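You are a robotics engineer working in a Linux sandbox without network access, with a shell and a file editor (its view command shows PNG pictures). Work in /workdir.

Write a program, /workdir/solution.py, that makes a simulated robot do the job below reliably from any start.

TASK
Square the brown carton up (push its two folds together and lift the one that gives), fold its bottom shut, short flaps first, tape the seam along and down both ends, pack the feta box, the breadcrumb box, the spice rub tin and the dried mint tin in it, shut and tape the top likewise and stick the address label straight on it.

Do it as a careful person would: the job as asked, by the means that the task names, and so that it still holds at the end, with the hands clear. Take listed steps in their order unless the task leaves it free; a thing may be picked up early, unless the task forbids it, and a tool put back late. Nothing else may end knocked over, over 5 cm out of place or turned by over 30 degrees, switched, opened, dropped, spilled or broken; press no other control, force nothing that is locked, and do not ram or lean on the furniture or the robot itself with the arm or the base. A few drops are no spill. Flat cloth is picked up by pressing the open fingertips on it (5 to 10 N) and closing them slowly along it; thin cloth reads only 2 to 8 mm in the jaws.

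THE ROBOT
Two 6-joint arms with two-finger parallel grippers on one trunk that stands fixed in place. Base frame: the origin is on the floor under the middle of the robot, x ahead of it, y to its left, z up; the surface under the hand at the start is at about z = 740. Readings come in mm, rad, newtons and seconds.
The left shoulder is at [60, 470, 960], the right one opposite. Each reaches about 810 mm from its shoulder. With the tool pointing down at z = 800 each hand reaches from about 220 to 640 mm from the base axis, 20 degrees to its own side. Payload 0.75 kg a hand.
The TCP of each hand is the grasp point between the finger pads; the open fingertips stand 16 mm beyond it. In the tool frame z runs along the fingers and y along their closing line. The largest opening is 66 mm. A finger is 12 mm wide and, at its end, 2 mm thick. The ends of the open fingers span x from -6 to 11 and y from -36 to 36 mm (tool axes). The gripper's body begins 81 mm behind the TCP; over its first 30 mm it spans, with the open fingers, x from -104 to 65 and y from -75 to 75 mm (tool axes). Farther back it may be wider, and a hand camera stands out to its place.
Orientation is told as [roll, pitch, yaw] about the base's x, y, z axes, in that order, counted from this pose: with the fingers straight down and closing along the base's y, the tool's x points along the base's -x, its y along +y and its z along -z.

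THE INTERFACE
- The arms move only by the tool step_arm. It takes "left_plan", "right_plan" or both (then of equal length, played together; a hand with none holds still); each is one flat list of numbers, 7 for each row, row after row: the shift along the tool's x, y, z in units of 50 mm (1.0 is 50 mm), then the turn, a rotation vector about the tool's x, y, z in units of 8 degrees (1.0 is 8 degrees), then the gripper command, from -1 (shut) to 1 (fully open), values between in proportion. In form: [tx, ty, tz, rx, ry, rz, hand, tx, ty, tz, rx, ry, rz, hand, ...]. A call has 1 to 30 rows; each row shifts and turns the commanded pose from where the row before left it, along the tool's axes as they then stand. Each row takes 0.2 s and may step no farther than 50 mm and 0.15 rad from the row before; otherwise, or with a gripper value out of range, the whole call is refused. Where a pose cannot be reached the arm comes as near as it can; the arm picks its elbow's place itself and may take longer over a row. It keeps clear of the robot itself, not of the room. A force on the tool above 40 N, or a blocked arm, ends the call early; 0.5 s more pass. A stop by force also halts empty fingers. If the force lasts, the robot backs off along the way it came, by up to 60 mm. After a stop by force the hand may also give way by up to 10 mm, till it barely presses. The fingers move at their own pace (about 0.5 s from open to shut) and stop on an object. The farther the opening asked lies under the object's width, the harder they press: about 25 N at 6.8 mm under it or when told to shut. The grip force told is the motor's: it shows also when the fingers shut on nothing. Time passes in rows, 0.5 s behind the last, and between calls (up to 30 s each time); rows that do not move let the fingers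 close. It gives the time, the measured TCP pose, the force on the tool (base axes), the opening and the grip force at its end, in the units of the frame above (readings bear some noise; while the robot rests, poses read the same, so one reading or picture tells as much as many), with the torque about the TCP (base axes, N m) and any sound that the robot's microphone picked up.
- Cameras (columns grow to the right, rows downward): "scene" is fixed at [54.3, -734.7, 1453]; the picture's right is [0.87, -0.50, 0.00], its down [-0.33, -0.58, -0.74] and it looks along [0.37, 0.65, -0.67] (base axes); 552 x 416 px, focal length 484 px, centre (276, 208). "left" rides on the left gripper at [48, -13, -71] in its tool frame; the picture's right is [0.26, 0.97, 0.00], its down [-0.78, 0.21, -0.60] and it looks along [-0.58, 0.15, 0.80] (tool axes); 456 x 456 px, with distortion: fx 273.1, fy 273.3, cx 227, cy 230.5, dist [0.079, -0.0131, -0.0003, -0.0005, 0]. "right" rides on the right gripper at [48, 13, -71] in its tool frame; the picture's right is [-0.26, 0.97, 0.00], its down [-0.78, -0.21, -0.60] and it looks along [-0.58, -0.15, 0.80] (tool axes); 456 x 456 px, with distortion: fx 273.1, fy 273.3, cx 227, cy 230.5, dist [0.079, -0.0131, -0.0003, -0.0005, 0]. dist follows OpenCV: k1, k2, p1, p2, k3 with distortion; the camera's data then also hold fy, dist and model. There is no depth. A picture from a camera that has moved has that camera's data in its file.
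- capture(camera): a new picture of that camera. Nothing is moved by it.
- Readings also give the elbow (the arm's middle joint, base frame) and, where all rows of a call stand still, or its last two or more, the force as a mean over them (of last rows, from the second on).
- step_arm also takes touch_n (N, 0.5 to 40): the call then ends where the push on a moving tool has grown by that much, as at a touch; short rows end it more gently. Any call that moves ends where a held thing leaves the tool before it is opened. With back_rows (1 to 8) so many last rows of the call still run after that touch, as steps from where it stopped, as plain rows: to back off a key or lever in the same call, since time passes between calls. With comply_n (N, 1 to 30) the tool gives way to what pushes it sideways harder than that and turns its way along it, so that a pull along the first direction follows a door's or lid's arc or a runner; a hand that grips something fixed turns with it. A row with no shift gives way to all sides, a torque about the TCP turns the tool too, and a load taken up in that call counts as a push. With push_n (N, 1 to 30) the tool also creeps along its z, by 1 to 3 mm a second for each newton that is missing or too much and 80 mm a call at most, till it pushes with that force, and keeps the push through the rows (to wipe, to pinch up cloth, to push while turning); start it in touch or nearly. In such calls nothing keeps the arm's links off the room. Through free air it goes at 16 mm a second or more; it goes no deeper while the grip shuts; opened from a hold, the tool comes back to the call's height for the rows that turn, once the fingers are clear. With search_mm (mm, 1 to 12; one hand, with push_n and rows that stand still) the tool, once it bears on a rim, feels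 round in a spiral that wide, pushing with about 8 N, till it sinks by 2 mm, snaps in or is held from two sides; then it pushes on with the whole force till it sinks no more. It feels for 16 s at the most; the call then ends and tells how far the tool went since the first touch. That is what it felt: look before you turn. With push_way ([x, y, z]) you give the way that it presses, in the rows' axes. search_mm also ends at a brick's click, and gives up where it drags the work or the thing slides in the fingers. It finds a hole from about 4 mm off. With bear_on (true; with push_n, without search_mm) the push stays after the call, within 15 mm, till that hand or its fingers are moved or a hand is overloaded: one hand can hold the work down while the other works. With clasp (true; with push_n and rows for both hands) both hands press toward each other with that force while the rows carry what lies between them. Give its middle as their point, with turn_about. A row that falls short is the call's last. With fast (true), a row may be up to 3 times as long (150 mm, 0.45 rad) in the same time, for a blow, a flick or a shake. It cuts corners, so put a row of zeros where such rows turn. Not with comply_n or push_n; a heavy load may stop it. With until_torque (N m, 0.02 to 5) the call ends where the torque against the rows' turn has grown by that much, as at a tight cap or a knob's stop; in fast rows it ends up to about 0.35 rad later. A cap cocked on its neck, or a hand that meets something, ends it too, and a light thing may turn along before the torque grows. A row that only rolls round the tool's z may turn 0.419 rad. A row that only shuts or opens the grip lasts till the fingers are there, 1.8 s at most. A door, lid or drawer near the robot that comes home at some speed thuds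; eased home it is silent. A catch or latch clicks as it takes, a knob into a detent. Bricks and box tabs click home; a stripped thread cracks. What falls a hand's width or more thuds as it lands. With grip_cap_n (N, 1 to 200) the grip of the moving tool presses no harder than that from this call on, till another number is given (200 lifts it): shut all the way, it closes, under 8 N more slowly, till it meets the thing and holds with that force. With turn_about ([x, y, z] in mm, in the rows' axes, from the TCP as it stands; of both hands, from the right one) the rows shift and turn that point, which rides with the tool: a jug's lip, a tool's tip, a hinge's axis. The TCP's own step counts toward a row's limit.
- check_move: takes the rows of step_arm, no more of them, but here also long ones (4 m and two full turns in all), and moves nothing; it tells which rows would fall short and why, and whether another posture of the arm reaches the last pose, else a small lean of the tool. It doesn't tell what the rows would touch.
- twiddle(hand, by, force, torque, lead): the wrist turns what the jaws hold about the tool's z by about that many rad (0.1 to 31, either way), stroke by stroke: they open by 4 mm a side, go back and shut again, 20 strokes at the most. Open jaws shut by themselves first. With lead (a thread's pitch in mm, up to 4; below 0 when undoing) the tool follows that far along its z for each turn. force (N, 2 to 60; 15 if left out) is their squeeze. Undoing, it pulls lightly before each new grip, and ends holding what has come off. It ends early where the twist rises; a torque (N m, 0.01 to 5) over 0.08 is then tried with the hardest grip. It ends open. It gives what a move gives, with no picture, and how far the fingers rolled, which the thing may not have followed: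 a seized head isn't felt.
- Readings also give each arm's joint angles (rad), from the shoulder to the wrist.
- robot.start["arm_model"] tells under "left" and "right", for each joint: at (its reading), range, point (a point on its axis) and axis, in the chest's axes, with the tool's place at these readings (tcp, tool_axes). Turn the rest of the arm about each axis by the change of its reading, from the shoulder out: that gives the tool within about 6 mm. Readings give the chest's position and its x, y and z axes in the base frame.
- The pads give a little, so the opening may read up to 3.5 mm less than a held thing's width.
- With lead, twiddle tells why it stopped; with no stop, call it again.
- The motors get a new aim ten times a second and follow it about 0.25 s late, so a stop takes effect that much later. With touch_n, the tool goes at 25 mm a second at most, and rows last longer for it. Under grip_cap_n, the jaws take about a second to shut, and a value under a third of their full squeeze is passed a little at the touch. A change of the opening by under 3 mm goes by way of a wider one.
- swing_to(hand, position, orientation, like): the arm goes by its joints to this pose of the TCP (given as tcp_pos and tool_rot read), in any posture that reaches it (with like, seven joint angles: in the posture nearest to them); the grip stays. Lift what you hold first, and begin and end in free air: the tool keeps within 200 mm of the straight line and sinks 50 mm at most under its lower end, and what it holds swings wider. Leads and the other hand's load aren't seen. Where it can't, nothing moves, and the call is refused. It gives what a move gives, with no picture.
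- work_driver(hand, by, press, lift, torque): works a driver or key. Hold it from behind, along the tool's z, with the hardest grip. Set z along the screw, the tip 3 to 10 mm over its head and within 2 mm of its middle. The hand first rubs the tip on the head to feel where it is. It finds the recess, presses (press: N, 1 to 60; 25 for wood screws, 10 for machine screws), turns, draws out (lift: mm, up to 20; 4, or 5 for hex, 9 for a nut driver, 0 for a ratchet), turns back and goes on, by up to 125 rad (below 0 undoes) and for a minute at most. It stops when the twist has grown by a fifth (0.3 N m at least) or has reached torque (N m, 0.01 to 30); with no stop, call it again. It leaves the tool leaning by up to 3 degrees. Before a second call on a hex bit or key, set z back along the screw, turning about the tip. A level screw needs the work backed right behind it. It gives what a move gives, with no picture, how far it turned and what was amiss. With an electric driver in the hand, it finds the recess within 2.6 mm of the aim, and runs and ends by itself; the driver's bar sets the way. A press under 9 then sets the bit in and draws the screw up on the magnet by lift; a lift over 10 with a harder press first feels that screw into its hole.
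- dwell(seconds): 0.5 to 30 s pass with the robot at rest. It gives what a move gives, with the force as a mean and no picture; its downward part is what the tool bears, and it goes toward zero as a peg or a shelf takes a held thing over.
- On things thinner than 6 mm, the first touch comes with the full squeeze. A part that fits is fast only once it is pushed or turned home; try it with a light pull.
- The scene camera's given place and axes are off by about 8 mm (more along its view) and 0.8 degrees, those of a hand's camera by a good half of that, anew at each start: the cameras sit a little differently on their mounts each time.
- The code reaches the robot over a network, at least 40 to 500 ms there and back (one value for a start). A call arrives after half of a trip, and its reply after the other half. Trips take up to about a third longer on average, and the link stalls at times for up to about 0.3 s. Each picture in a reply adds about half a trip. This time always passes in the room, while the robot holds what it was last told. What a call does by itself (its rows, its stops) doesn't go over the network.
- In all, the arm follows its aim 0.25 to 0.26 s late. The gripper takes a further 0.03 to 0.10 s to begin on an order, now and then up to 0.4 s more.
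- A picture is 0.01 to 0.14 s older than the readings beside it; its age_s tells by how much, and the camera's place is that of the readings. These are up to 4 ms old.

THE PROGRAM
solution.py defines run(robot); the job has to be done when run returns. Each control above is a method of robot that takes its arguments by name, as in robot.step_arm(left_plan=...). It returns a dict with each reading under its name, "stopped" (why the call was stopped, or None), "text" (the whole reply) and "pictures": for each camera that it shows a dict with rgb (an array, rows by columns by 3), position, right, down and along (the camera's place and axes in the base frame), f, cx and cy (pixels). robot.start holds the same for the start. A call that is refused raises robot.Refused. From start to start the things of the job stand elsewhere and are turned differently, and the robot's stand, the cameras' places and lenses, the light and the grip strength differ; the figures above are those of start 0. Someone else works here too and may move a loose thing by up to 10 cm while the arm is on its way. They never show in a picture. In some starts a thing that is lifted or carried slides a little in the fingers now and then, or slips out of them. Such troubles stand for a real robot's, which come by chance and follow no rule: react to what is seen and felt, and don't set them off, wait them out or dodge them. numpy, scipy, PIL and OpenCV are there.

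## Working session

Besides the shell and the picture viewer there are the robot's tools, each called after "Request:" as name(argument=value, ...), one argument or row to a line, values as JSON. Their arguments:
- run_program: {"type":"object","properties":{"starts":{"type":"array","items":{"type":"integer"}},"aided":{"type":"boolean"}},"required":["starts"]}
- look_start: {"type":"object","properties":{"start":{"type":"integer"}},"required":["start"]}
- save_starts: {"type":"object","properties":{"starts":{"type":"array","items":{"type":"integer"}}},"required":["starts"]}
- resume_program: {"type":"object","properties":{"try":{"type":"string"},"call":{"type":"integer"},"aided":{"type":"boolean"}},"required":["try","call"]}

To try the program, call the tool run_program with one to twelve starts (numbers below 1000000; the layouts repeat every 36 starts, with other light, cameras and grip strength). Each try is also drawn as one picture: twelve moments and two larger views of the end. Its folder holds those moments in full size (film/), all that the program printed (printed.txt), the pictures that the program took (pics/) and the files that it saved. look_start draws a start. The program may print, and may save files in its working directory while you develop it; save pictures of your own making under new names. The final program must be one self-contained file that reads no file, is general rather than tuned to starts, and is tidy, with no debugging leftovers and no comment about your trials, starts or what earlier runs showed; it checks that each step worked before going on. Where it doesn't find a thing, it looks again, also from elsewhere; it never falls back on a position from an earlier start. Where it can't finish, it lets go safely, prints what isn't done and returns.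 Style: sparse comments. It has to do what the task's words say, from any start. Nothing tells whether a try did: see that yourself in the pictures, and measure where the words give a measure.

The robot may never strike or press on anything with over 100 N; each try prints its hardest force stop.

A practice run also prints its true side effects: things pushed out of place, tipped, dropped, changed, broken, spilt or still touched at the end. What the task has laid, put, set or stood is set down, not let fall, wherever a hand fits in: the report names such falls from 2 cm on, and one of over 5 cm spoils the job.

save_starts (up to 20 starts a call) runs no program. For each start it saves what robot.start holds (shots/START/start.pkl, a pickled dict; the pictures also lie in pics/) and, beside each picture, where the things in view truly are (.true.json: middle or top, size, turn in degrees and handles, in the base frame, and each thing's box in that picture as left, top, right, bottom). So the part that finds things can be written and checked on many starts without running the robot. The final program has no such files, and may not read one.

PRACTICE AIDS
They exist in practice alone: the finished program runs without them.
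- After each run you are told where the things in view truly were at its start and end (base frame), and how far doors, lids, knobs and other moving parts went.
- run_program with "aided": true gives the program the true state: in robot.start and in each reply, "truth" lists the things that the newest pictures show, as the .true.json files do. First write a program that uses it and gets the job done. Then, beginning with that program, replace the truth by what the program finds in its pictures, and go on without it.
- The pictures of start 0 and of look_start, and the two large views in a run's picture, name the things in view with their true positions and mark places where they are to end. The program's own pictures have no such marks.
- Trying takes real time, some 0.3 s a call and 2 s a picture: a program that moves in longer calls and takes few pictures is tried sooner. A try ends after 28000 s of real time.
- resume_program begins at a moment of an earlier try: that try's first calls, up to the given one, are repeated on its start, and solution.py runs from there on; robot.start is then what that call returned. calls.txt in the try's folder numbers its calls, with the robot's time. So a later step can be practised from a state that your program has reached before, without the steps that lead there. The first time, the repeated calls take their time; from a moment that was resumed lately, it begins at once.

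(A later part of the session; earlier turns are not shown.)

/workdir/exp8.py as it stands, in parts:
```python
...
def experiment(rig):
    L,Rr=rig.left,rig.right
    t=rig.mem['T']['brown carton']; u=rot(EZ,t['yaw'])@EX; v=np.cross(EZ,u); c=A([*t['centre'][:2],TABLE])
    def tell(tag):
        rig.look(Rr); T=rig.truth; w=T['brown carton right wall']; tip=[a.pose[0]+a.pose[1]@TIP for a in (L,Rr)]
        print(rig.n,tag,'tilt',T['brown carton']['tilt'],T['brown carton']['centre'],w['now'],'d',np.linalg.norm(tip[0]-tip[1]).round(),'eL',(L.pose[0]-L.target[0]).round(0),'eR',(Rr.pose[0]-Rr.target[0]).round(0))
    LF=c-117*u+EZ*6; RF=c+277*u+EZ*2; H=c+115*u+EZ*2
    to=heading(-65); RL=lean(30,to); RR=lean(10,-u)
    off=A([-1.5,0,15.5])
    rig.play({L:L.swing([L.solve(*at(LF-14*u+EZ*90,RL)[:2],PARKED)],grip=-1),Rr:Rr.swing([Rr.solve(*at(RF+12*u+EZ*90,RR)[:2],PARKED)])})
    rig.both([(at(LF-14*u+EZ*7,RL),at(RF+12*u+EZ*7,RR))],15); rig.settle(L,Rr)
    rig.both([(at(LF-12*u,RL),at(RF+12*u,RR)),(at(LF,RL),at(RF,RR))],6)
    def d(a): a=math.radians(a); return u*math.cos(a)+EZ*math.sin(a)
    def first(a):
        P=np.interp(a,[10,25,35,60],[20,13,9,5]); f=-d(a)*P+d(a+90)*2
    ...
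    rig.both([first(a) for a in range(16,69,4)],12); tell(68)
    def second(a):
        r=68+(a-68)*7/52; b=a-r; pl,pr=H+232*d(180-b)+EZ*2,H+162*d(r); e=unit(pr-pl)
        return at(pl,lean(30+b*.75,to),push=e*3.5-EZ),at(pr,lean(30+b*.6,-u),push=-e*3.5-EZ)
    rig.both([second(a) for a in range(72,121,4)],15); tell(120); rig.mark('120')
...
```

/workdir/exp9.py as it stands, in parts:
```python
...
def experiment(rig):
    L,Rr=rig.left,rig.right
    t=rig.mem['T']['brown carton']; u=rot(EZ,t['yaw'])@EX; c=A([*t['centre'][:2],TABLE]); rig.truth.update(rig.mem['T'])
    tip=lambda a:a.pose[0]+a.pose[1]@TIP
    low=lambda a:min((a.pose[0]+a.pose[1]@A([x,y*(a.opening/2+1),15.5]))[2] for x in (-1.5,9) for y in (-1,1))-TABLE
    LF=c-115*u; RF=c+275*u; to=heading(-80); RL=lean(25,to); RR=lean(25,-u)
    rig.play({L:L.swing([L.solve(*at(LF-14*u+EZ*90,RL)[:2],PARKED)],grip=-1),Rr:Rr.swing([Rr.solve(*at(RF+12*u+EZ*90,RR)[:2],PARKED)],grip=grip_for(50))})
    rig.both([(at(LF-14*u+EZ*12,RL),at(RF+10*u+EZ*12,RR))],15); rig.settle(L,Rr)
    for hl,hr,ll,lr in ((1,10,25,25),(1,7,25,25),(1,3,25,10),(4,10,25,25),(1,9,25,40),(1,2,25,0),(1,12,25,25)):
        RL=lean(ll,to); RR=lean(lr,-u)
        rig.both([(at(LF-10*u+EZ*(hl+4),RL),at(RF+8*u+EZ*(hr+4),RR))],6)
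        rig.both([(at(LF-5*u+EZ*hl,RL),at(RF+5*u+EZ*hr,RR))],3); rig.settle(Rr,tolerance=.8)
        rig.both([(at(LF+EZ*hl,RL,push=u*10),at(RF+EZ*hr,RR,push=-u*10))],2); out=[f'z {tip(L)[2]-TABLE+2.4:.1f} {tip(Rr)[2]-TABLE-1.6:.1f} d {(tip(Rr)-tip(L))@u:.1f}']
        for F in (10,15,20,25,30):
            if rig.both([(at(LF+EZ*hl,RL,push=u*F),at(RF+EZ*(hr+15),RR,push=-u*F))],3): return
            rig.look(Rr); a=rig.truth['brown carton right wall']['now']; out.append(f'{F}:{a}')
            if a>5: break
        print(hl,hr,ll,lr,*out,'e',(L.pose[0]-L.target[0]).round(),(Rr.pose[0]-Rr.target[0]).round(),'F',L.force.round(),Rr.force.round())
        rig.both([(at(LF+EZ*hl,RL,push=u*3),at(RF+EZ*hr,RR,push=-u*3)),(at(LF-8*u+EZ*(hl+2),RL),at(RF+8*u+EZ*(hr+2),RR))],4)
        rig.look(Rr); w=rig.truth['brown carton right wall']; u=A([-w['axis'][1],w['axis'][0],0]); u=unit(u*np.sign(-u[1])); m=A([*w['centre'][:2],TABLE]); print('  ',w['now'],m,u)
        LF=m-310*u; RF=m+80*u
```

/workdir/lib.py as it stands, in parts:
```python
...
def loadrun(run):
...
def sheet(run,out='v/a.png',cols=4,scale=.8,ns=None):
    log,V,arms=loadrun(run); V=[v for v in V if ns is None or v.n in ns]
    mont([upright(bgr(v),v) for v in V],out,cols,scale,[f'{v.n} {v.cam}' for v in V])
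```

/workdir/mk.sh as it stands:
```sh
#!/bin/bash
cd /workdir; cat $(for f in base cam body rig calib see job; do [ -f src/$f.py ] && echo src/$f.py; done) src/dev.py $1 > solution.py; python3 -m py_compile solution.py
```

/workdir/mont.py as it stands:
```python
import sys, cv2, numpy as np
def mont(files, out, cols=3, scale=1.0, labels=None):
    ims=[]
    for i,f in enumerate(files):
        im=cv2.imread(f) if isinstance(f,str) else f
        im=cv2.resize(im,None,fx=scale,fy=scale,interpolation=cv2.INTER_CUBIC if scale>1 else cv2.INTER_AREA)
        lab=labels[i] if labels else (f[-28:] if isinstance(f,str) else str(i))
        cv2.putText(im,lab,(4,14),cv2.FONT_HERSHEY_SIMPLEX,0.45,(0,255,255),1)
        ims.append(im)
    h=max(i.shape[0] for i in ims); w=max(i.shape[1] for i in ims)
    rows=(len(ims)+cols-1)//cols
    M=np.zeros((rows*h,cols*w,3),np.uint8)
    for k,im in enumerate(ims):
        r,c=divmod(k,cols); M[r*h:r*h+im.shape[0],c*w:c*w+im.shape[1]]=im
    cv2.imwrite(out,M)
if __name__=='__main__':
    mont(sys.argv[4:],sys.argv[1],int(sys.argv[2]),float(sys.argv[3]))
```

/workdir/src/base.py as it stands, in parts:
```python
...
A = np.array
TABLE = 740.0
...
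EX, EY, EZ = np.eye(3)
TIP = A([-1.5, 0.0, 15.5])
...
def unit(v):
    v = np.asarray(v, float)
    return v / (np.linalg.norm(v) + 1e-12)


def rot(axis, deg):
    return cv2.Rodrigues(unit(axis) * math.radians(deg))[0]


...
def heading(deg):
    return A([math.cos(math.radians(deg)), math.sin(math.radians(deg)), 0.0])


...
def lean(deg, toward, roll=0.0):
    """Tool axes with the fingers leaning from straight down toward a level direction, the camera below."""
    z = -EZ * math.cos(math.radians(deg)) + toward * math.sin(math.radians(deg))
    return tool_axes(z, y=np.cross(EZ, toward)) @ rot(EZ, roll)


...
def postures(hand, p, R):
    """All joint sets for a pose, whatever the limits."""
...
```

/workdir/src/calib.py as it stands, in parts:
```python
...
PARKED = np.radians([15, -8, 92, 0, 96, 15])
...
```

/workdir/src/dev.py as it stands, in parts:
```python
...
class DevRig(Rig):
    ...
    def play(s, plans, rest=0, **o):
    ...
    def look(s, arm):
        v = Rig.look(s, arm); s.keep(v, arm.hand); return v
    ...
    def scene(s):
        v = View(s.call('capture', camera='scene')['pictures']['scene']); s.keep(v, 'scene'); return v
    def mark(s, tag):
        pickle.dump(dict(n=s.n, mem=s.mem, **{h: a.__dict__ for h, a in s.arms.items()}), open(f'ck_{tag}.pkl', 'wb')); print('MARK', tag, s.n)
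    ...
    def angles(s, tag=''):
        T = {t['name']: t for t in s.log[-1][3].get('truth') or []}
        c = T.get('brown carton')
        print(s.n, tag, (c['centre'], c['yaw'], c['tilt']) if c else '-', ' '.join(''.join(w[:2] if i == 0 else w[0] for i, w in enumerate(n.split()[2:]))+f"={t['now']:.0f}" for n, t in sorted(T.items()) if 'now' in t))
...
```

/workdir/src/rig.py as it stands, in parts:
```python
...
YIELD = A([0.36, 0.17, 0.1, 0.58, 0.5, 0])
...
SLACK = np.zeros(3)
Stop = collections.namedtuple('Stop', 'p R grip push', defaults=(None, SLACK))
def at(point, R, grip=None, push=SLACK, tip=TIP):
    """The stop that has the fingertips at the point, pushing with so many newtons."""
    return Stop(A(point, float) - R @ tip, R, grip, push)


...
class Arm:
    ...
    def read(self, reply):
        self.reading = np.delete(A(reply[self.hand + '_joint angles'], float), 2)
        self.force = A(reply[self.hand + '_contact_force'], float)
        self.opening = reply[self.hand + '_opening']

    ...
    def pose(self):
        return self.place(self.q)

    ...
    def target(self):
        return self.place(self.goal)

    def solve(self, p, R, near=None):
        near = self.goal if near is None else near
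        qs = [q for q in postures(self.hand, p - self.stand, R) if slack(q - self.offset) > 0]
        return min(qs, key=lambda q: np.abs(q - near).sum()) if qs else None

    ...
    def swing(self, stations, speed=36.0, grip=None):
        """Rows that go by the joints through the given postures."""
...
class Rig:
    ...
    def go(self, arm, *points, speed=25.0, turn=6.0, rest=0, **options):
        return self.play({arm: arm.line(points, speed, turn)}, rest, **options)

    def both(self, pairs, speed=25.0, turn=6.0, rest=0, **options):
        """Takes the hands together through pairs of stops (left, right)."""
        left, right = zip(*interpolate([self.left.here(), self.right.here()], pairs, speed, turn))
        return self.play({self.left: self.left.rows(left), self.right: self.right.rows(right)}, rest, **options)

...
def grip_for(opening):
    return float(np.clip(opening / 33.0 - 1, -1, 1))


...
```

```bash
cd /workdir
python3 - <<'E'
s=open('exp8.py').read()
a=s.index("    LF=c-117"); b=s.index("    def second")
s=s[:a]+'''    rig.truth.update(rig.mem['T'])
    LF=c-117*u+EZ*2; RF=c+277*u+EZ*2; H=c+115*u+EZ*2
    to=heading(-70); RL=lean(27,to); RR=lean(18,-u)
    rig.play({L:L.swing([L.solve(*at(LF-14*u+EZ*90,RL)[:2],PARKED)],grip=-1),Rr:Rr.swing([Rr.solve(*at(RF+10*u+EZ*90,RR)[:2],PARKED)],grip=grip_for(50))})
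    rig.both([(at(LF-12*u+EZ*12,RL),at(RF+8*u+EZ*12,RR))],15)
    rig.both([(at(LF-10*u,RL,push=-EZ*4),at(RF+8*u,RR,push=-EZ*3)),(at(LF,RL,push=u*3-EZ*4),at(RF,RR,push=-u*3-EZ*2)),(at(LF,RL,push=u*14-EZ*3),at(RF,RR,push=-u*14))],4); tell(0)
    def d(a): a=math.radians(a); return u*math.cos(a)+EZ*math.sin(a)
    def first(a):
        P=np.interp(a,[10,25,35,60],[16,11,8,5]); f=-d(a)*P+d(a+90)*2
        return at(LF,RL,push=-u*(f@u)-EZ*2),at(H+162*d(a),lean(18+min(a,12),-u),push=f)
    rig.both([first(a) for a in (2,4,6,8,10,12)],4); tell(12)
    rig.both([first(a) for a in range(16,69,4)],12); tell(68)
'''+s[b:]
s=s.replace("lean(30+b*.75,to)","lean(27+b*.8,to)").replace("d(180-b)+EZ*2","d(180-b)")
s=s.replace("w['now'],'d'","w['now'],'d'")
open('exp8.py','w').write(s)
E
./mk.sh exp8.py && python3 dry.py 2>&1 | grep -v CHK
```

```text
dry ok 54 calls 33 s
```

Request:
resume_program(
  try="008_start25",
  call=29,
  aided=true,
)

```text
start 25: the program ran to its end; ended at 100 s after 25 calls; force stops 0; side effects: none; picture: runs/023_start25/film.png
truly, at the start (base frame, mm): brown carton middle [460.0, -163.0, 742.0], turned -90.0 degrees; feta box middle [443.0, 239.0, 766.0], turned -92.0 degrees; brown carton inside top [415.0, -163.0, 823.0], turned -90.0 degrees; breadcrumb box middle [347.0, 243.0, 768.0], turned -92.0 degrees; spice rub tin middle [439.0, 129.0, 767.0], turned 178.0 degrees; dried mint tin middle [343.0, 133.0, 769.0], turned 178.0 degrees; address label middle [581.0, 60.0, 815.0], turned -90.0 degrees; goods board middle [393.0, 193.0, 744.0], turned 178.0 degrees; brown carton left bottom flap middle [372.0, -128.0, 748.0], turned to 0.0 degrees (shut 90.0, open 0.0); brown carton front bottom flap middle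 [368.0, -163.0, 742.0], turned to 0.0 degrees (shut 90.0, open 0.0); brown carton left wall middle [459.0, -128.0, 748.0], turned to 2.0 degrees (shut 90.0, open 0.0); label feeder middle [607.0, 60.0, 777.0], turned -90.0 degrees; brown carton back bottom flap middle [369.0, -323.0, 751.0], turned to 0.0 degrees (shut 90.0, open 0.0); brown carton right bottom flap middle [373.0, -358.0, 745.0], turned to -0.0 degrees (shut 90.0, open 0.0); brown carton back wall middle [460.0, -323.0, 751.0], turned to 178.0 degrees (shut 90.0, open 0.0); brown carton left top flap middle [547.0, -127.0, 748.0], turned to 0.0 degrees (shut 90.0, open 0.0)
truly, at the end (base frame, mm): feta box middle [443.0, 239.0, 766.0], turned -92.0 degrees; brown carton inside top [424.0, -112.0, 824.0], turned -91.0 degrees; breadcrumb box middle [347.0, 243.0, 768.0], turned -92.0 degrees; spice rub tin middle [439.0, 129.0, 767.0], turned 178.0 degrees; dried mint tin middle [343.0, 133.0, 769.0], turned 178.0 degrees; address label middle [581.0, 60.0, 815.0], turned -90.0 degrees; brown carton right bottom flap middle [379.0, -306.0, 744.0], turned to -0.1 degrees (shut 90.0, open 0.0); brown carton left wall middle [469.0, -77.0, 748.0], turned to 2.0 degrees (shut 90.0, open 0.0); brown carton back bottom flap middle [376.0, -271.0, 751.0], turned to 0.5 degrees (shut 90.0, open 0.0); brown carton left bottom flap middle [382.0, -76.0, 748.0], turned to 0.2 degrees (shut 90.0, open 0.0); brown carton left top flap middle [557.0, -78.0, 748.0], turned to 0.1 degrees (shut 90.0, open 0.0); brown carton right wall middle [466.0, -307.0, 745.0], turned to 2.0 degrees (shut 90.0, open 0.0); brown carton front bottom flap middle [377.0, -111.0, 742.0], turned to -0.0 degrees (shut 90.0, open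 0.0); brown carton back wall middle [467.0, -272.0, 751.0], turned to 178.0 degrees (shut 90.0, open 0.0); brown carton front top flap middle [560.0, -113.0, 742.0], turned to 0.1 degrees (shut 90.0, open 0.0); label feeder middle [607.0, 60.0, 777.0], turned -90.0 degrees
truly, parts that move: brown carton left bottom flap turns from 90 (shut) to 0 (open) degrees: 0 at the start, 0 to 0.2 on the way, 0.2 at the end; brown carton front bottom flap turns from 90 (shut) to 0 (open) degrees: 0 at the start, 0 to 0 on the way, -0 at the end; brown carton left wall turns from 90 (shut) to 0 (open) degrees: 2 at the start, 2 to 2 on the way, 2 at the end; brown carton back bottom flap turns from 90 (shut) to 0 (open) degrees: 0 at the start, 0 to 0.5 on the way, 0.5 at the end; brown carton right bottom flap turns from 90 (shut) to 0 (open) degrees: -0 at the start, -0.1 to -0 on the way, -0.1 at the end; brown carton back wall turns from 90 (shut) to 0 (open) degrees: 178 at the start, 178 to 178 on the way, 178 at the end; brown carton left top flap turns from 90 (shut) to 0 (open) degrees: 0 at the start, -0.1 to 0.1 on the way, 0.1 at the end; brown carton right wall turns from 90 (shut) to 0 (open) degrees: 2 at the start, 2 to 2 on the way, 2 at the end
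33 0 tilt 0 [460.0, -163.0, 742.0] 2.0 d 393.0 eL [-1. -0.  2.] eR [2. 1. 4.]
35 12 tilt 0 [460.0, -163.0, 742.0] 2.0 d 392.0 eL [-1. -1.  1.] eR [ 1. -1.  3.]
36 STOP stopped in row 14 (right hand): the arm was blocked (hand on something outside); the commanded pose is now the measured one
37 68 tilt 0 [460.0, -163.0, 742.0] 2.0 d 395.0 eL [0. 0. 0.] eR [0. 0. 0.]
39 120 tilt 0 [460.0, -163.0, 742.0] 2.0 d 200.0 eL [-7. -5. 17.] eR [2. 3. 5.]
MARK 120 39
41 air tilt 0 [460.0, -163.0, 742.0] 2.0 d 182.0 eL [-9. -5. 20.] eR [3. 2. 5.]
44 rolled tilt 0 [460.0, -163.0, 742.0] 2.0 d 155.0 eL [-9. -5. 19.] eR [3. 0. 6.]
47 160 tilt 0 [460.0, -163.0, 742.0] 2.0 d 88.0 eL [-12.  -7.  17.] eR [1. 0. 4.]
50 down tilt 0 [460.0, -163.0, 742.0] 2.0 d 185.0 eL [-2. -5. 17.] eR [1. 2. 4.]
53 free tilt 0 [460.0, -163.0, 742.0] 2.0 d 311.0 eL [ 1. -3. 18.] eR [ 5. -0.  5.]
54  - babf=0 baw=178 frbf=-0 frtf=0 lebf=0 letf=0 lew=2 ribf=-0 riw=2
MARK up 54
```

```bash
cd /workdir
cat > exp8.py <<'E'
RESUME='/workdir/runs/008_start25/ck_cal.pkl'
def diagonal(a): return math.sqrt(232**2+162**2+2*232*162*math.cos(math.radians(a)))
def experiment(rig):
    L,Rr=rig.left,rig.right
    t=rig.mem['T']['brown carton']; u=rot(EZ,t['yaw'])@EX; v=np.cross(EZ,u); c=A([*t['centre'][:2],TABLE])
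    def tell(tag):
        rig.look(Rr); T=rig.truth; w=T['brown carton right wall']; tip=[a.pose[0]+a.pose[1]@TIP for a in (L,Rr)]
        print(rig.n,tag,w['centre'],w['now'],'d',np.linalg.norm(tip[0]-tip[1]).round(),'eL',(L.pose[0]-L.target[0]).round(0),'eR',(Rr.pose[0]-Rr.target[0]).round(0)); return w
    rig.truth.update(rig.mem['T'])
    to=heading(-70); MID=A([3.75,0,15.5])
    def left(p,a,**k): return at(p,lean(a,to,90),tip=MID,**k)
    def d(a): a=math.radians(a); return u*math.cos(a)+EZ*math.sin(a)
    for k,(ll,lr,hr) in enumerate(((35,18,0),(45,0,0),(35,25,9),(35,0,0))):
        LF=c-119*u-EZ*1; RF=c+277*u+EZ*hr; H=c+115*u+EZ*hr; RR=lean(lr,-u); dn=EZ*3*(hr==0)
        if k==0: rig.play({L:L.swing([L.solve(*left(LF-14*u+EZ*90,ll)[:2],PARKED)],grip=-1),Rr:Rr.swing([Rr.solve(*at(RF+10*u+EZ*90,RR)[:2],PARKED)],grip=grip_for(50))})
        rig.both([(left(LF-10*u+EZ*12,ll),at(RF+8*u+EZ*8,RR))],15)
        rig.both([(left(LF-8*u,ll,push=-EZ*4),at(RF+8*u,RR,push=-dn)),(left(LF,ll,push=u*5-EZ*3),at(RF,RR,push=-u*5-dn)),(left(LF,ll,push=u*14-EZ*2),at(RF,RR,push=-u*14))],4)
        def first(a):
            P=np.interp(a,[10,25,35,60],[14,10,7,5]); f=-d(a)*P+d(a+90)*2
            return left(LF+EZ*2,ll,push=-u*(f@u)-EZ*2),at(H+(162+min(a,20)*0)*d(a),lean(lr+(30-lr)*min(1,max(0,a-8)/30),-u),push=f)
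        rig.both([first(a) for a in (2,4,6)],4); w=tell((ll,lr,hr))
        if k==3: break
        rig.both([(left(LF,ll,push=u*3),at(RF,RR,push=-u*3)),(left(LF-8*u+EZ*5,ll),at(RF+8*u+EZ*3,RR))],4)
        w=tell('back'); u=A([-w['axis'][1],w['axis'][0],0]); u=unit(u*np.sign(-u[1])); c=A([*w['centre'][:2],TABLE])-195*u
    if w['now']<4 and not rig.checks: return
    rig.both([first(a) for a in range(8,69,4)],12); tell(68)
    def second(a):
        r=68+(a-68)*7/52; b=a-r; pl,pr=H+234*d(180-b)+EZ*3,H+162*d(r); e=unit(pr-pl)
        return left(pl,35+b*.65,push=e*3.5-EZ),at(pr,lean(30+b*.6,-u),push=-e*3.5-EZ)
    rig.both([second(a) for a in range(72,121,4)],15); tell(120); rig.mark('120')
    e=heading(-110)
    def held(M,a,roll,F=3.2):
        h=diagonal(a)/2
        return left(M-e*(h+2),68,push=e*F),at(M+e*h,rot(e,-roll)@lean(65+roll*25/90,-e),push=-e*F)
    M=A([410,-200,975.])
    rig.both([held(M,125,0)],15); tell('air'); rig.scene()
    rig.both([held(M,125+r/9,r) for r in range(10,91,10)],15); tell('rolled'); rig.scene()
    rig.both([held(M,a,90,4) for a in (145,160)],8); tell('160'); rig.scene()
    M[2]=871
    rig.both([held(M+EZ*25,125,90,2),held(M,125,90,2)],10); tell('down'); rig.scene()
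    rig.both([held(M,100,90,1),held(M,75,90,0)],8); tell('free'); rig.scene(); rig.angles(); rig.mark('up')
E
./mk.sh exp8.py && python3 dry.py 2>&1 | tail -12
```

```text
  File "/workdir/dry.py", line 24, in <module>
    with contextlib.redirect_stdout(out): GG['experiment'](rig)
                                          ~~~~~~~~~~~~~~~~^^^^^
  File "solution.py", line 651, in experiment
    rig.both([(left(LF-8*u,ll,push=-EZ*4),at(RF+8*u,RR,push=-dn)),(left(LF,ll,push=u*5-EZ*3),at(RF,RR,push=-u*5-dn)),(left(LF,ll,push=u*14-EZ*2),at(RF,RR,push=-u*14))],4)
    ~~~~~~~~^^^^^^^^^^^^^^^^^^^^^^^^^^^^^^^^^^^^^^^^^^^^^^^^^^^^^^^^^^^^^^^^^^^^^^^^^^^^^^^^^^^^^^^^^^^^^^^^^^^^^^^^^^^^^^^^^^^^^^^^^^^^^^^^^^^^^^^^^^^^^^^^^^^^^^^^^^^^^^
  File "solution.py", line 370, in both
    return self.play({self.left: self.left.rows(left), self.right: self.right.rows(right)}, rest, **options)
                                 ~~~~~~~~~~~~~~^^^^^^
  File "solution.py", line 302, in rows
    raise Failed(f'the {self.hand} arm cannot reach {np.round(stop.p)}')
Failed: the left arm cannot reach [451. -26. 753.]
```

```bash
cd /workdir; python3 - <<'E'
from lib import *
for r in (90,-90,0):
  for l in (25,35,45,68):
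    for p in ([460,-40,740],[450,-70,970])[l>60:1+(l>60)]:
      print(r,l,[np.degrees(q).round() for q in postures('left',*at(p,lean(l,heading(-70),r))[:2])])
E
```

```text
90 25 [array([  49.,   60.,   54.,   13.,   43., -119.]), array([  49.,   60.,   54., -167.,  -43.,   61.])]
90 35 [array([  48.,   56.,   68.,   29.,   27., -135.]), array([  48.,   56.,   68., -151.,  -27.,   45.])]
90 45 [array([  46.,   54.,   76.,   68.,   18., -174.]), array([  46.,   54.,   76., -112.,  -18.,    6.])]
90 68 [array([ 47.,  32.,  85.,  97.,  21., 164.]), array([ 47.,  32.,  85., -83., -21., -16.])]
-90 25 [array([49., 60., 55., 13., 43., 61.]), array([  49.,   60.,   55., -167.,  -43., -119.])]
-90 35 [array([48., 55., 68., 29., 27., 45.]), array([  48.,   55.,   68., -151.,  -27., -135.])]
-90 45 [array([47., 54., 77., 68., 18.,  6.]), array([  47.,   54.,   77., -112.,  -18., -174.])]
-90 68 [array([ 48.,  32.,  85.,  98.,  21., -17.]), array([ 48.,  32.,  85., -82., -21., 163.])]
0 25 [array([ 49.,  59.,  55.,  13.,  42., -29.]), array([  49.,   59.,   55., -167.,  -42.,  151.])]
0 35 [array([ 48.,  55.,  68.,  29.,  27., -45.]), array([  48.,   55.,   68., -151.,  -27.,  135.])]
0 45 [array([ 46.,  54.,  77.,  69.,  18., -85.]), array([  46.,   54.,   77., -111.,  -18.,   95.])]
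0 68 [array([  48.,   32.,   85.,   98.,   21., -107.]), array([ 48.,  32.,  85., -82., -21.,  73.])]
```

```bash
cd /workdir; sed -i 's/lean(a,to,90)/lean(a,to,-90)/' exp8.py; ./mk.sh exp8.py && python3 dry.py 2>&1 | tail -9
```

```text
CHK 51 n=6 l:address=4@0 l:label=12@0 l:table=-2@0 r:table=3@0
CHK 53 n=16 l:address=5@0 l:label=12@0 l:table=-1@0
CHK 55 n=14 l:address=11@0 l:table=7@0
CHK 57 n=9
CHK 60 n=18
CHK 63 n=5
CHK 66 n=13
CHK 69 n=9
dry ok 71 calls 58 s
```

Request:
resume_program(
  try="008_start25",
  call=29,
  aided=true,
)

```text
start 25: the program ran to its end; ended at 98 s after 23 calls; force stops 0; side effects: kit carton is still touched; kit carton back is still touched; picture: runs/024_start25/film.png
truly, at the start (base frame, mm): brown carton middle [460.0, -163.0, 742.0], turned -90.0 degrees; feta box middle [443.0, 239.0, 766.0], turned -92.0 degrees; brown carton inside top [415.0, -163.0, 823.0], turned -90.0 degrees; breadcrumb box middle [347.0, 243.0, 768.0], turned -92.0 degrees; spice rub tin middle [439.0, 129.0, 767.0], turned 178.0 degrees; dried mint tin middle [343.0, 133.0, 769.0], turned 178.0 degrees; address label middle [581.0, 60.0, 815.0], turned -90.0 degrees; goods board middle [393.0, 193.0, 744.0], turned 178.0 degrees; brown carton left bottom flap middle [372.0, -128.0, 748.0], turned to 0.0 degrees (shut 90.0, open 0.0); brown carton front bottom flap middle [368.0, -163.0, 742.0], turned to 0.0 degrees (shut 90.0, open 0.0); brown carton left wall middle [459.0, -128.0, 748.0], turned to 2.0 degrees (shut 90.0, open 0.0); label feeder middle [607.0, 60.0, 777.0], turned -90.0 degrees; brown carton back bottom flap middle [369.0, -323.0, 751.0], turned to 0.0 degrees (shut 90.0, open 0.0); brown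 carton right bottom flap middle [373.0, -358.0, 745.0], turned to -0.0 degrees (shut 90.0, open 0.0); brown carton back wall middle [460.0, -323.0, 751.0], turned to 178.0 degrees (shut 90.0, open 0.0); brown carton left top flap middle [547.0, -127.0, 748.0], turned to 0.0 degrees (shut 90.0, open 0.0)
truly, at the end (base frame, mm): feta box middle [443.0, 239.0, 766.0], turned -92.0 degrees; breadcrumb box middle [347.0, 243.0, 768.0], turned -92.0 degrees; spice rub tin middle [440.0, 141.0, 767.0], turned 177.0 degrees; address label middle [581.0, 60.0, 815.0], turned -90.0 degrees; brown carton right wall middle [460.0, -328.0, 758.0], turned to 2.0 degrees (shut 90.0, open 0.0); brown carton left wall middle [458.0, -98.0, 752.0], turned to 2.0 degrees (shut 90.0, open 0.0); brown carton right bottom flap middle [373.0, -329.0, 758.0], turned to -0.0 degrees (shut 90.0, open 0.0); brown carton back wall middle [460.0, -293.0, 763.0], turned to 178.0 degrees (shut 90.0, open 0.0); brown carton left bottom flap middle [370.0, -99.0, 752.0], turned to 0.0 degrees (shut 90.0, open 0.0); brown carton right top flap middle [548.0, -327.0, 758.0], turned to 0.1 degrees (shut 90.0, open 0.0); brown carton left top flap middle [545.0, -97.0, 752.0], turned to -0.1 degrees (shut 90.0, open 0.0); brown carton back bottom flap middle [369.0, -294.0, 763.0], turned to 0.0 degrees (shut 90.0, open 0.0); red tape gun middle [442.0, -570.0, 769.0], turned 0.0 degrees; brown carton back top flap middle [551.0, -292.0, 763.0], turned to 0.0 degrees (shut 90.0, open 0.0); brown carton front bottom flap middle [367.0, -135.0, 747.0], turned to 0.1 degrees (shut 90.0, open 0.0); label feeder middle [607.0, 60.0, 777.0], turned -90.0 degrees
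truly, parts that move: brown carton left bottom flap turns from 90 (shut) to 0 (open) degrees: 0 at the start, 0 to 0 on the way, 0 at the end; brown carton front bottom flap turns from 90 (shut) to 0 (open) degrees: 0 at the start, 0 to 0.1 on the way, 0.1 at the end; brown carton left wall turns from 90 (shut) to 0 (open) degrees: 2 at the start, 2 to 8.2 on the way, 2 at the end; brown carton back bottom flap turns from 90 (shut) to 0 (open) degrees: 0 at the start, 0 to 0 on the way, 0 at the end; brown carton right bottom flap turns from 90 (shut) to 0 (open) degrees: -0 at the start, -0 to -0 on the way, -0 at the end; brown carton back wall turns from 90 (shut) to 0 (open) degrees: 178 at the start, 171.8 to 178 on the way, 178 at the end; brown carton left top flap turns from 90 (shut) to 0 (open) degrees: 0 at the start, -0.1 to 0 on the way, -0.1 at the end; brown carton right wall turns from 90 (shut) to 0 (open) degrees: 2 at the start, 2 to 8.2 on the way, 2 at the end
34 (35, 18, 0) [459.0, -359.0, 755.0] 2.0 d 396.0 eL [-6. -3. -1.] eR [ 1. -1.  1.]
36 back [459.0, -359.0, 745.0] 2.0 d 414.0 eL [ 0. -1.  1.] eR [ 2. -1.  4.]
40 (45, 0, 0) [457.0, -342.0, 745.0] 2.0 d 362.0 eL [-18. -18.   7.] eR [ 3. 17.  3.]
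42 back [458.0, -327.0, 745.0] 2.0 d 412.0 eL [-0. -2.  4.] eR [ 2. -0.  2.]
46 (35, 25, 9) [458.0, -327.0, 753.0] 8.2 d 395.0 eL [-5. -2. -2.] eR [-0.  1.  2.]
48 back [458.0, -328.0, 745.0] 2.0 d 413.0 eL [-0. -1.  0.] eR [ 0. -1.  2.]
52 (35, 0, 0) [460.0, -329.0, 758.0] 2.0 d 399.0 eL [-3. -2. -1.] eR [ 2. -4.  2.]
```

```bash
cd /workdir
python3 - <<'E'
s=open('exp8.py').read()
s=s.replace("enumerate(((35,18,0),(45,0,0),(35,25,9),(35,0,0)))","enumerate(((35,25,9),))").replace("if k==3: break","break")
s=s.replace("H=c+115*u+EZ*hr","H=c+115*u+EZ*3.7").replace("at(H+(162+min(a,20)*0)*d(a),","at(H+162*d(a+2),").replace("range(8,69,4)","range(10,67,4)").replace("H+234*d(180-b)+EZ*3","H+234*d(180-b)")
open('exp8.py','w').write(s)
E
./mk.sh exp8.py && python3 dry.py 2>&1 | tail -1
```

```text
dry ok 53 calls 32 s
```

Request:
resume_program(
  try="008_start25",
  call=29,
  aided=true,
)

```text
start 25: the program ran to its end; ended at 95 s after 24 calls; force stops 1, the hardest at 40 N; side effects: kit carton back is still touched; kit carton front bottom is still touched; picture: runs/025_start25/film.png
truly, at the start (base frame, mm): brown carton middle [460.0, -163.0, 742.0], turned -90.0 degrees; feta box middle [443.0, 239.0, 766.0], turned -92.0 degrees; brown carton inside top [415.0, -163.0, 823.0], turned -90.0 degrees; breadcrumb box middle [347.0, 243.0, 768.0], turned -92.0 degrees; spice rub tin middle [439.0, 129.0, 767.0], turned 178.0 degrees; dried mint tin middle [343.0, 133.0, 769.0], turned 178.0 degrees; address label middle [581.0, 60.0, 815.0], turned -90.0 degrees; goods board middle [393.0, 193.0, 744.0], turned 178.0 degrees; brown carton left bottom flap middle [372.0, -128.0, 748.0], turned to 0.0 degrees (shut 90.0,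 open 0.0); brown carton front bottom flap middle [368.0, -163.0, 742.0], turned to 0.0 degrees (shut 90.0, open 0.0); brown carton left wall middle [459.0, -128.0, 748.0], turned to 2.0 degrees (shut 90.0, open 0.0); label feeder middle [607.0, 60.0, 777.0], turned -90.0 degrees; brown carton back bottom flap middle [369.0, -323.0, 751.0], turned to 0.0 degrees (shut 90.0, open 0.0); brown carton right bottom flap middle [373.0, -358.0, 745.0], turned to -0.0 degrees (shut 90.0, open 0.0); brown carton back wall middle [460.0, -323.0, 751.0], turned to 178.0 degrees (shut 90.0, open 0.0); brown carton left top flap middle [547.0, -127.0, 748.0], turned to 0.0 degrees (shut 90.0, open 0.0)
truly, at the end (base frame, mm): brown carton middle [493.0, -163.0, 851.0], turned -125.0 degrees; feta box middle [443.0, 239.0, 766.0], turned -92.0 degrees; breadcrumb box middle [347.0, 243.0, 768.0], turned -92.0 degrees; spice rub tin middle [439.0, 129.0, 767.0], turned 178.0 degrees; address label middle [581.0, 60.0, 815.0], turned -90.0 degrees; brown carton back wall middle [404.0, -291.0, 901.0], turned to 91.5 degrees (shut 90.0, open 0.0); brown carton back bottom flap middle [329.0, -238.0, 901.0], turned to -0.0 degrees (shut 90.0, open 0.0); brown carton left bottom flap middle [399.0, -146.0, 986.0], turned to 0.8 degrees (shut 90.0, open 0.0); brown carton left wall middle [471.0, -196.0, 986.0], turned to 88.5 degrees (shut 90.0, open 0.0); brown carton back top flap middle [479.0, -343.0, 901.0], turned to 0.0 degrees (shut 90.0, open 0.0); brown carton front bottom flap middle [418.0, -112.0, 851.0], turned to 1.7 degrees (shut 90.0, open 0.0); brown carton right wall middle [427.0, -258.0, 766.0], turned to 88.5 degrees (shut 90.0, open 0.0); brown carton right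 bottom flap middle [355.0, -208.0, 766.0], turned to 0.3 degrees (shut 90.0, open 0.0); brown carton right top flap middle [498.0, -308.0, 766.0], turned to 0.9 degrees (shut 90.0, open 0.0); brown carton left top flap middle [542.0, -246.0, 986.0], turned to 0.0 degrees (shut 90.0, open 0.0); brown carton front top flap middle [568.0, -216.0, 851.0], turned to 1.0 degrees (shut 90.0, open 0.0)
truly, parts that move: brown carton left bottom flap turns from 90 (shut) to 0 (open) degrees: 0 at the start, 0 to 2.2 on the way, 0.8 at the end; brown carton front bottom flap turns from 90 (shut) to 0 (open) degrees: 0 at the start, 0 to 3.8 on the way, 1.7 at the end; brown carton left wall turns from 90 (shut) to 0 (open) degrees: 2 at the start, 2 to 135 on the way, 88.5 at the end; brown carton back bottom flap turns from 90 (shut) to 0 (open) degrees: 0 at the start, 0 to 0 on the way, -0 at the end; brown carton right bottom flap turns from 90 (shut) to 0 (open) degrees: -0 at the start, -0 to 0.3 on the way, 0.3 at the end; brown carton back wall turns from 90 (shut) to 0 (open) degrees: 178 at the start, 45 to 178 on the way, 91.5 at the end; brown carton left top flap turns from 90 (shut) to 0 (open) degrees: 0 at the start, 0 to 0 on the way, 0 at the end; brown carton right wall turns from 90 (shut) to 0 (open) degrees: 2 at the start, 2 to 135 on the way, 88.5 at the end
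34 (35, 25, 9) [462.0, -357.0, 754.0] 8.5 d 396.0 eL [-4. -0. -3.] eR [1. 1. 2.]
36 68 [461.0, -311.0, 817.0] 68.5 d 334.0 eL [-4. -1. -1.] eR [-0. -2.  0.]
38 120 [459.0, -298.0, 820.0] 122.2 d 206.0 eL [-3. -2. -2.] eR [-1.  1. -0.]
MARK 120 38
40 air [376.0, -276.0, 871.0] 126.3 d 192.0 eL [-5. -4. -0.] eR [ 1.  0. -1.]
43 rolled [368.0, -261.0, 863.0] 135.0 d 171.0 eL [ 1. -0.  2.] eR [ 2. -2. -1.]
46 160 [424.0, -221.0, 817.0] 135.0 d 132.0 eL [25. 13. 11.] eR [-2. -4. -8.]
49 down [426.0, -258.0, 766.0] 89.6 d 235.0 eL [26.  5. 85.] eR [-4. -3.  1.]
51 STOP stopped in row 1 (left hand): the force on the tool passed its limit at 40 N (the readings are from after the stop); the commanded pose is now the measured one
52 free [427.0, -258.0, 766.0] 88.6 d 236.0 eL [0. 0. 0.] eR [0. 0. 0.]
53  ([493.0, -163.0, 851.0], -125.0, 71) babf=-0 batf=0 baw=92 frbf=2 frtf=1 lebf=1 letf=0 lew=88 ribf=0 ritf=1 riw=88
MARK up 53
```

```bash
cd /workdir; python3 - <<'E'
from lib import *
sheet('025',ns=[40,41,43,44,46,47],cols=3,scale=.85)
log,V,arms=loadrun('025')
for v in V:
    if v.n in (38,40,41,43,44,46,47):
        L,R=v.arms['left'],v.arms['right']; print(v.n,L.pose[0]+L.pose[1]@[3.75,0,15.5],R.pose[0]+R.pose[1]@TIP,{n[13:]:(t['pivot'],t['axis']) for n,t in v.truth.items() if n.endswith('wall')})
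E
```

```text
38 [ 456.35 -114.31  906.88] [ 458.8  -318.58  900.08] {'left wall': ([459.0, -158.0, 1065.0], [-1.0, -0.01, 0.01]), 'right wall': ([458.0, -276.0, 743.0], [-1.0, -0.01, 0.01]), 'back wall': ([460.0, -316.0, 898.0], [-1.0, -0.01, 0.01])}
40 [ 438.82 -111.34  974.87] [ 377.84 -289.84  973.7 ] {'left wall': ([535.0, -182.0, 1089.0], [-0.83, 0.3, 0.48]), 'right wall': ([347.0, -247.0, 802.0], [-0.83, 0.3, 0.48]), 'back wall': ([407.0, -302.0, 940.0], [-0.83, 0.3, 0.48])}
41 [ 438.82 -111.34  974.87] [ 377.84 -289.84  973.7 ] {'right wall': ([347.0, -247.0, 802.0], [-0.83, 0.3, 0.48]), 'back wall': ([407.0, -301.0, 940.0], [-0.83, 0.3, 0.48])}
43 [ 439.69 -121.26  976.92] [ 384.37 -279.39  973.47] {'back wall': ([392.0, -283.0, 936.0], [-0.81, 0.43, 0.4]), 'right wall': ([346.0, -236.0, 791.0], [-0.81, 0.43, 0.4])}
44 [ 439.69 -121.26  976.92] [ 384.37 -279.39  973.47] {'back wall': ([392.0, -283.0, 936.0], [-0.81, 0.43, 0.4]), 'right wall': ([346.0, -236.0, 791.0], [-0.81, 0.43, 0.4])}
46 [ 452.8  -139.52  986.78] [ 391.06 -249.73  966.13] {'back wall': ([401.0, -264.0, 881.0], [-0.78, 0.62, 0.13]), 'right wall': ([450.0, -176.0, 756.0], [-0.78, 0.62, 0.13])}
47 [ 452.8  -139.52  986.78] [ 391.06 -249.73  966.13] {'back wall': ([401.0, -263.0, 880.0], [-0.78, 0.62, 0.13]), 'left wall': ([440.0, -261.0, 1107.0], [-0.78, 0.62, 0.13]), 'right wall': ([450.0, -176.0, 756.0], [-0.78, 0.62, 0.13])}
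```

View /workdir/v/a.png

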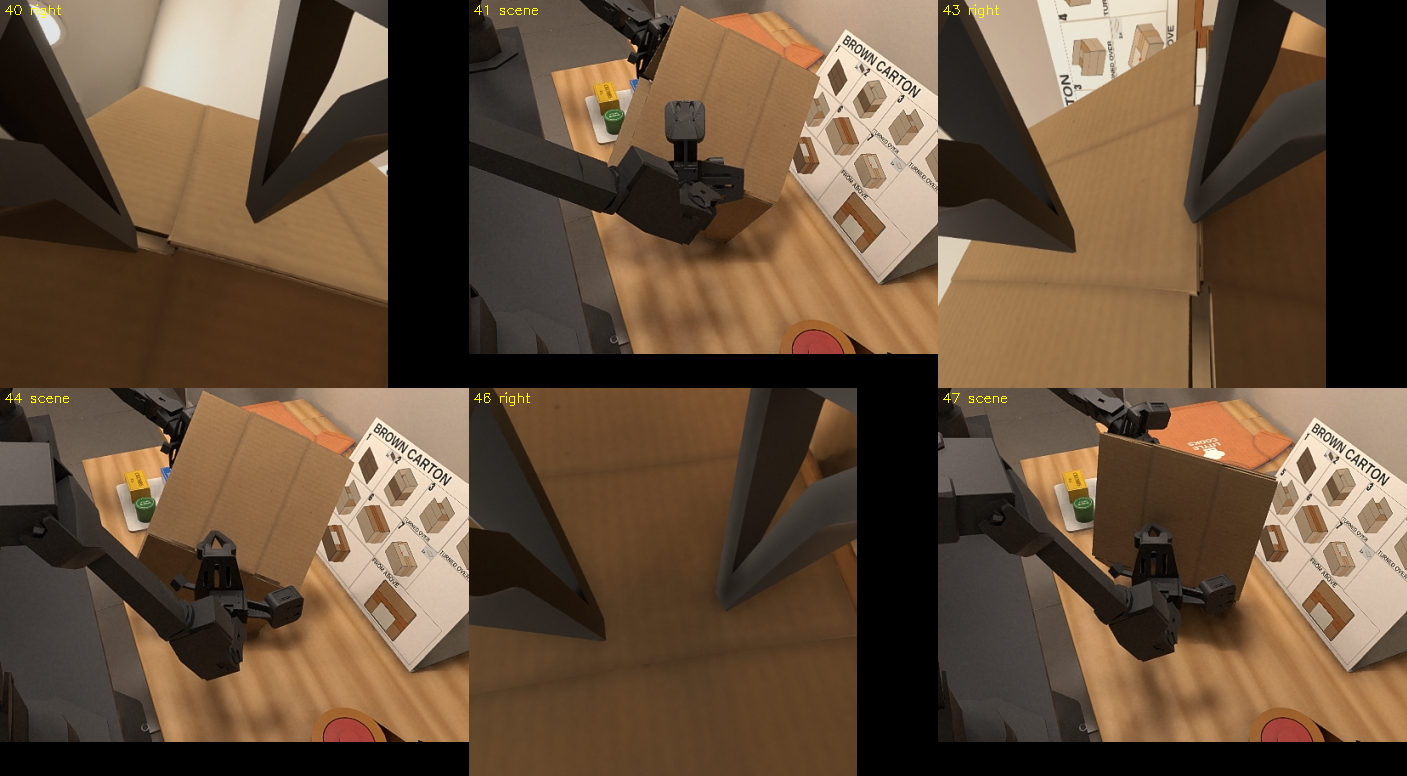

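```bash
cd /workdir
cat > exp10.py <<'E'
RESUME='/workdir/runs/008_start25/ck_cal.pkl'
def experiment(rig):
    L,Rr=rig.left,rig.right
    t=rig.mem['T']['brown carton']; u=rot(EZ,t['yaw'])@EX; v=np.cross(EZ,u); c=A([*t['centre'][:2],TABLE])
    def tell(tag):
        rig.look(Rr); T=rig.truth; w=T['brown carton back wall']; p=Rr.pose[0]+Rr.pose[1]@TIP
        print(rig.n,tag,w['pivot'],w['axis'],round(180-w['now'],1),'tip-RF',(p-w['pivot']).round(),'eL',(L.pose[0]-L.target[0]).round(0),'eR',(Rr.pose[0]-Rr.target[0]).round(0)); return w
    rig.truth.update(rig.mem['T'])
    to=heading(-70); MID=A([3.75,0,15.5])
    def left(p,a,**k): return at(p,lean(a,to,-90),tip=MID,**k)
    def d(a): a=math.radians(a); return u*math.cos(a)+EZ*math.sin(a)
    ll,lr,hr=35,25,9
    LF=c-119*u-EZ*1; RF=c+277*u+EZ*hr; H=c+115*u+EZ*3.7; RR=lean(lr,-u)
    rig.play({L:L.swing([L.solve(*left(LF-14*u+EZ*90,ll)[:2],PARKED)],grip=-1),Rr:Rr.swing([Rr.solve(*at(RF+10*u+EZ*90,RR)[:2],PARKED)],grip=grip_for(56))})
    rig.both([(left(LF-10*u+EZ*12,ll),at(RF+8*u+EZ*8,RR))],15)
    rig.both([(left(LF-8*u,ll,push=-EZ*4),at(RF+8*u,RR)),(left(LF,ll,push=u*5-EZ*3),at(RF,RR,push=-u*5)),(left(LF,ll,push=u*14-EZ*2),at(RF,RR,push=-u*14))],4)
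    def first(a,s=SLACK,ll=35,P=None):
        P=P or np.interp(a,[10,25,35,50,70,85,160],[14,10,7,4,5,9,5]); f=-d(a)*P+d(a+90)*2.3
        return left(LF+s+EZ*3,ll,push=-u*(f@u)),at(H+s+161*d(a),lean(np.interp(a,[60,90,160],[25,15,5]),-u),push=f)
    rig.both([first(a) for a in (4,6,8)],4); w=tell(8)
    rig.both([first(a) for a in range(10,51,4)],12); tell(50)
    s=A([-60,-100,0.]); rig.both([first(50,s,48)],12); tell('shift')
    rig.both([first(a,s,48) for a in range(53,86,4)],12); tell(85); rig.mark('85')
    rig.go(L,left(LF+s-u*25+EZ*15,48),left(LF+s-u*60+EZ*150,48),left(LF+s-u*170+EZ*260,48)); tell('alone')
    for b in (110,135,160):
        rig.go(Rr,*[first(a,s)[1] for a in np.linspace(b-25,b,7)],speed=12); tell(b)
    rig.scene()
    rig.go(Rr,*[first(a,s,P=3)[1] for a in range(156,119,-4)],speed=12); tell(120)
    def loose(a): p,R=first(a,s)[1][:2]; return Stop(p+d(a)*1,R)
    rig.go(Rr,*[loose(a) for a in range(116,95,-4)],speed=10); tell(96)
    rig.go(Rr,*[Stop(loose(96).p+u*k,loose(96).R) for k in (50,70)],speed=6); tell('off'); rig.go(Rr,Stop(Rr.target[0]+u*20+EZ*60,Rr.target[1])); rig.scene(); rig.angles(); rig.mem['T'].update(rig.truth); rig.mark('square')
E
./mk.sh exp10.py && python3 dry.py 2>&1 | tail -12
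```

```text
CHK 35 n=11 l:address=6@0 l:label=11@0 l:table=0@0
CHK 37 n=10 l:address=4@0 l:table=-1@2 l:lim=12@9 l:sing=14@9
CHK 39 n=9 l:table=-1@0 l:lim=12@0 l:sing=14@0
CHK 41 n=15 l:table=5@0 l:sing=13@0
CHK 43 n=8
CHK 45 n=7
CHK 47 n=7
CHK 50 n=10
CHK 52 n=12
CHK 54 n=13
CHK 56 n=3
dry ok 57 calls 40 s
```

Request:
resume_program(
  try="008_start25",
  call=29,
  aided=true,
)

```text
start 25: the program ran to its end; ended at 105 s after 28 calls; force stops 0; side effects: none; picture: runs/026_start25/film.png
truly, at the start (base frame, mm): brown carton middle [460.0, -163.0, 742.0], turned -90.0 degrees; feta box middle [443.0, 239.0, 766.0], turned -92.0 degrees; brown carton inside top [415.0, -163.0, 823.0], turned -90.0 degrees; breadcrumb box middle [347.0, 243.0, 768.0], turned -92.0 degrees; spice rub tin middle [439.0, 129.0, 767.0], turned 178.0 degrees; dried mint tin middle [343.0, 133.0, 769.0], turned 178.0 degrees; address label middle [581.0, 60.0, 815.0], turned -90.0 degrees; goods board middle [393.0, 193.0, 744.0], turned 178.0 degrees; brown carton left bottom flap middle [372.0, -128.0, 748.0], turned to 0.0 degrees (shut 90.0, open 0.0); brown carton front bottom flap middle [368.0, -163.0, 742.0], turned to 0.0 degrees (shut 90.0, open 0.0); brown carton left wall middle [459.0, -128.0, 748.0], turned to 2.0 degrees (shut 90.0, open 0.0); label feeder middle [607.0, 60.0, 777.0], turned -90.0 degrees; brown carton back bottom flap middle [369.0, -323.0, 751.0], turned to 0.0 degrees (shut 90.0, open 0.0); brown carton right bottom flap middle [373.0, -358.0, 745.0], turned to -0.0 degrees (shut 90.0, open 0.0); brown carton back wall middle [460.0, -323.0, 751.0], turned to 178.0 degrees (shut 90.0, open 0.0); brown carton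 left top flap middle [547.0, -127.0, 748.0], turned to 0.0 degrees (shut 90.0, open 0.0)
truly, at the end (base frame, mm): feta box middle [443.0, 239.0, 766.0], turned -92.0 degrees; brown carton inside top [329.0, -106.0, 824.0], turned -86.0 degrees; breadcrumb box middle [347.0, 243.0, 768.0], turned -92.0 degrees; spice rub tin middle [439.0, 129.0, 767.0], turned 178.0 degrees; dried mint tin middle [343.0, 133.0, 769.0], turned 178.0 degrees; address label middle [581.0, 60.0, 815.0], turned -90.0 degrees; red tape gun middle [442.0, -570.0, 769.0], turned 0.0 degrees; brown carton left wall middle [371.0, -65.0, 768.0], turned to 16.4 degrees (shut 90.0, open 0.0); brown carton right wall middle [386.0, -296.0, 764.0], turned to 16.4 degrees (shut 90.0, open 0.0); brown carton left top flap middle [459.0, -59.0, 768.0], turned to 0.2 degrees (shut 90.0, open 0.0); brown carton back wall middle [383.0, -257.0, 791.0], turned to 163.6 degrees (shut 90.0, open 0.0); brown carton right top flap middle [473.0, -290.0, 765.0], turned to 1.0 degrees (shut 90.0, open 0.0); brown carton right bottom flap middle [299.0, -301.0, 765.0], turned to 0.7 degrees (shut 90.0, open 0.0); brown carton back top flap middle [475.0, -251.0, 791.0], turned to -0.0 degrees (shut 90.0, open 0.0); brown carton left bottom flap middle [284.0, -70.0, 768.0], turned to 0.2 degrees (shut 90.0, open 0.0); brown carton back bottom flap middle [292.0, -262.0, 791.0], turned to 0.2 degrees (shut 90.0, open 0.0)
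truly, parts that move: brown carton left bottom flap turns from 90 (shut) to 0 (open) degrees: 0 at the start, 0 to 0.2 on the way, 0.2 at the end; brown carton front bottom flap turns from 90 (shut) to 0 (open) degrees: 0 at the start, -0.1 to 0 on the way, -0 at the end; brown carton left wall turns from 90 (shut) to 0 (open) degrees: 2 at the start, 2 to 86.4 on the way, 16.4 at the end; brown carton back bottom flap turns from 90 (shut) to 0 (open) degrees: 0 at the start, 0 to 0.2 on the way, 0.2 at the end; brown carton right bottom flap turns from 90 (shut) to 0 (open) degrees: -0 at the start, -0 to 1.2 on the way, 0.7 at the end; brown carton back wall turns from 90 (shut) to 0 (open) degrees: 178 at the start, 93.6 to 178 on the way, 163.6 at the end; brown carton left top flap turns from 90 (shut) to 0 (open) degrees: 0 at the start, 0 to 0.2 on the way, 0.2 at the end; brown carton right wall turns from 90 (shut) to 0 (open) degrees: 2 at the start, 2 to 86.4 on the way, 16.4 at the end
34 8 [463.0, -436.0, 768.0] [-1.0, -0.02, 0.0] 8.6 tip-RF [-2. -1.  1.] eL [-3. -0. -3.] eR [1. 0. 3.]
36 50 [462.0, -382.0, 867.0] [-1.0, -0.02, 0.01] 50.2 tip-RF [-2. -1.  0.] eL [-4. -1. -1.] eR [ 1. -2.  0.]
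38 shift [403.0, -480.0, 867.0] [-1.0, -0.01, 0.01] 50.3 tip-RF [-2. -0.  1.] eL [-2.  1. -2.] eR [1. 1. 1.]
40 85 [401.0, -391.0, 903.0] [-1.0, -0.01, 0.0] 86.4 tip-RF [-1. -1.  2.] eL [-2. -1. -2.] eR [-0. -0.  1.]
MARK 85 40
41 SOUND thud
42 alone [387.0, -370.0, 816.0] [-1.0, -0.04, 0.0] 26.7 tip-RF [ 14. -21.  90.] eL [-0.  0. -0.] eR [1. 1. 2.]
44 110 [387.0, -370.0, 816.0] [-1.0, -0.04, 0.0] 26.7 tip-RF [11. 45. 74.] eL [-1.  1.  1.] eR [-1. -2. -5.]
46 135 [387.0, -370.0, 816.0] [-1.0, -0.04, 0.0] 26.7 tip-RF [ 12. 100.  37.] eL [-1.  1.  1.] eR [-1. -6. -5.]
48 160 [391.0, -371.0, 789.0] [-1.0, -0.06, 0.0] 16.4 tip-RF [  8. 137.   6.] eL [-1.  1. -0.] eR [-1. -7. -3.]
51 120 [391.0, -371.0, 789.0] [-1.0, -0.06, 0.0] 16.4 tip-RF [ 8. 73. 93.] eL [-1.  2.  1.] eR [-0. -1. -1.]
53 96 [391.0, -371.0, 789.0] [-1.0, -0.06, 0.0] 16.4 tip-RF [ 10.  10. 117.] eL [-1.  2.  2.] eR [1. 0. 1.]
55 off [391.0, -371.0, 789.0] [-1.0, -0.06, 0.0] 16.4 tip-RF [  9. -60. 117.] eL [-2.  2.  2.] eR [-0. -0.  1.]
57  - babf=0 batf=-0 baw=164 lebf=0 letf=0 lew=16 ribf=1 ritf=1 riw=16
MARK square 57
```

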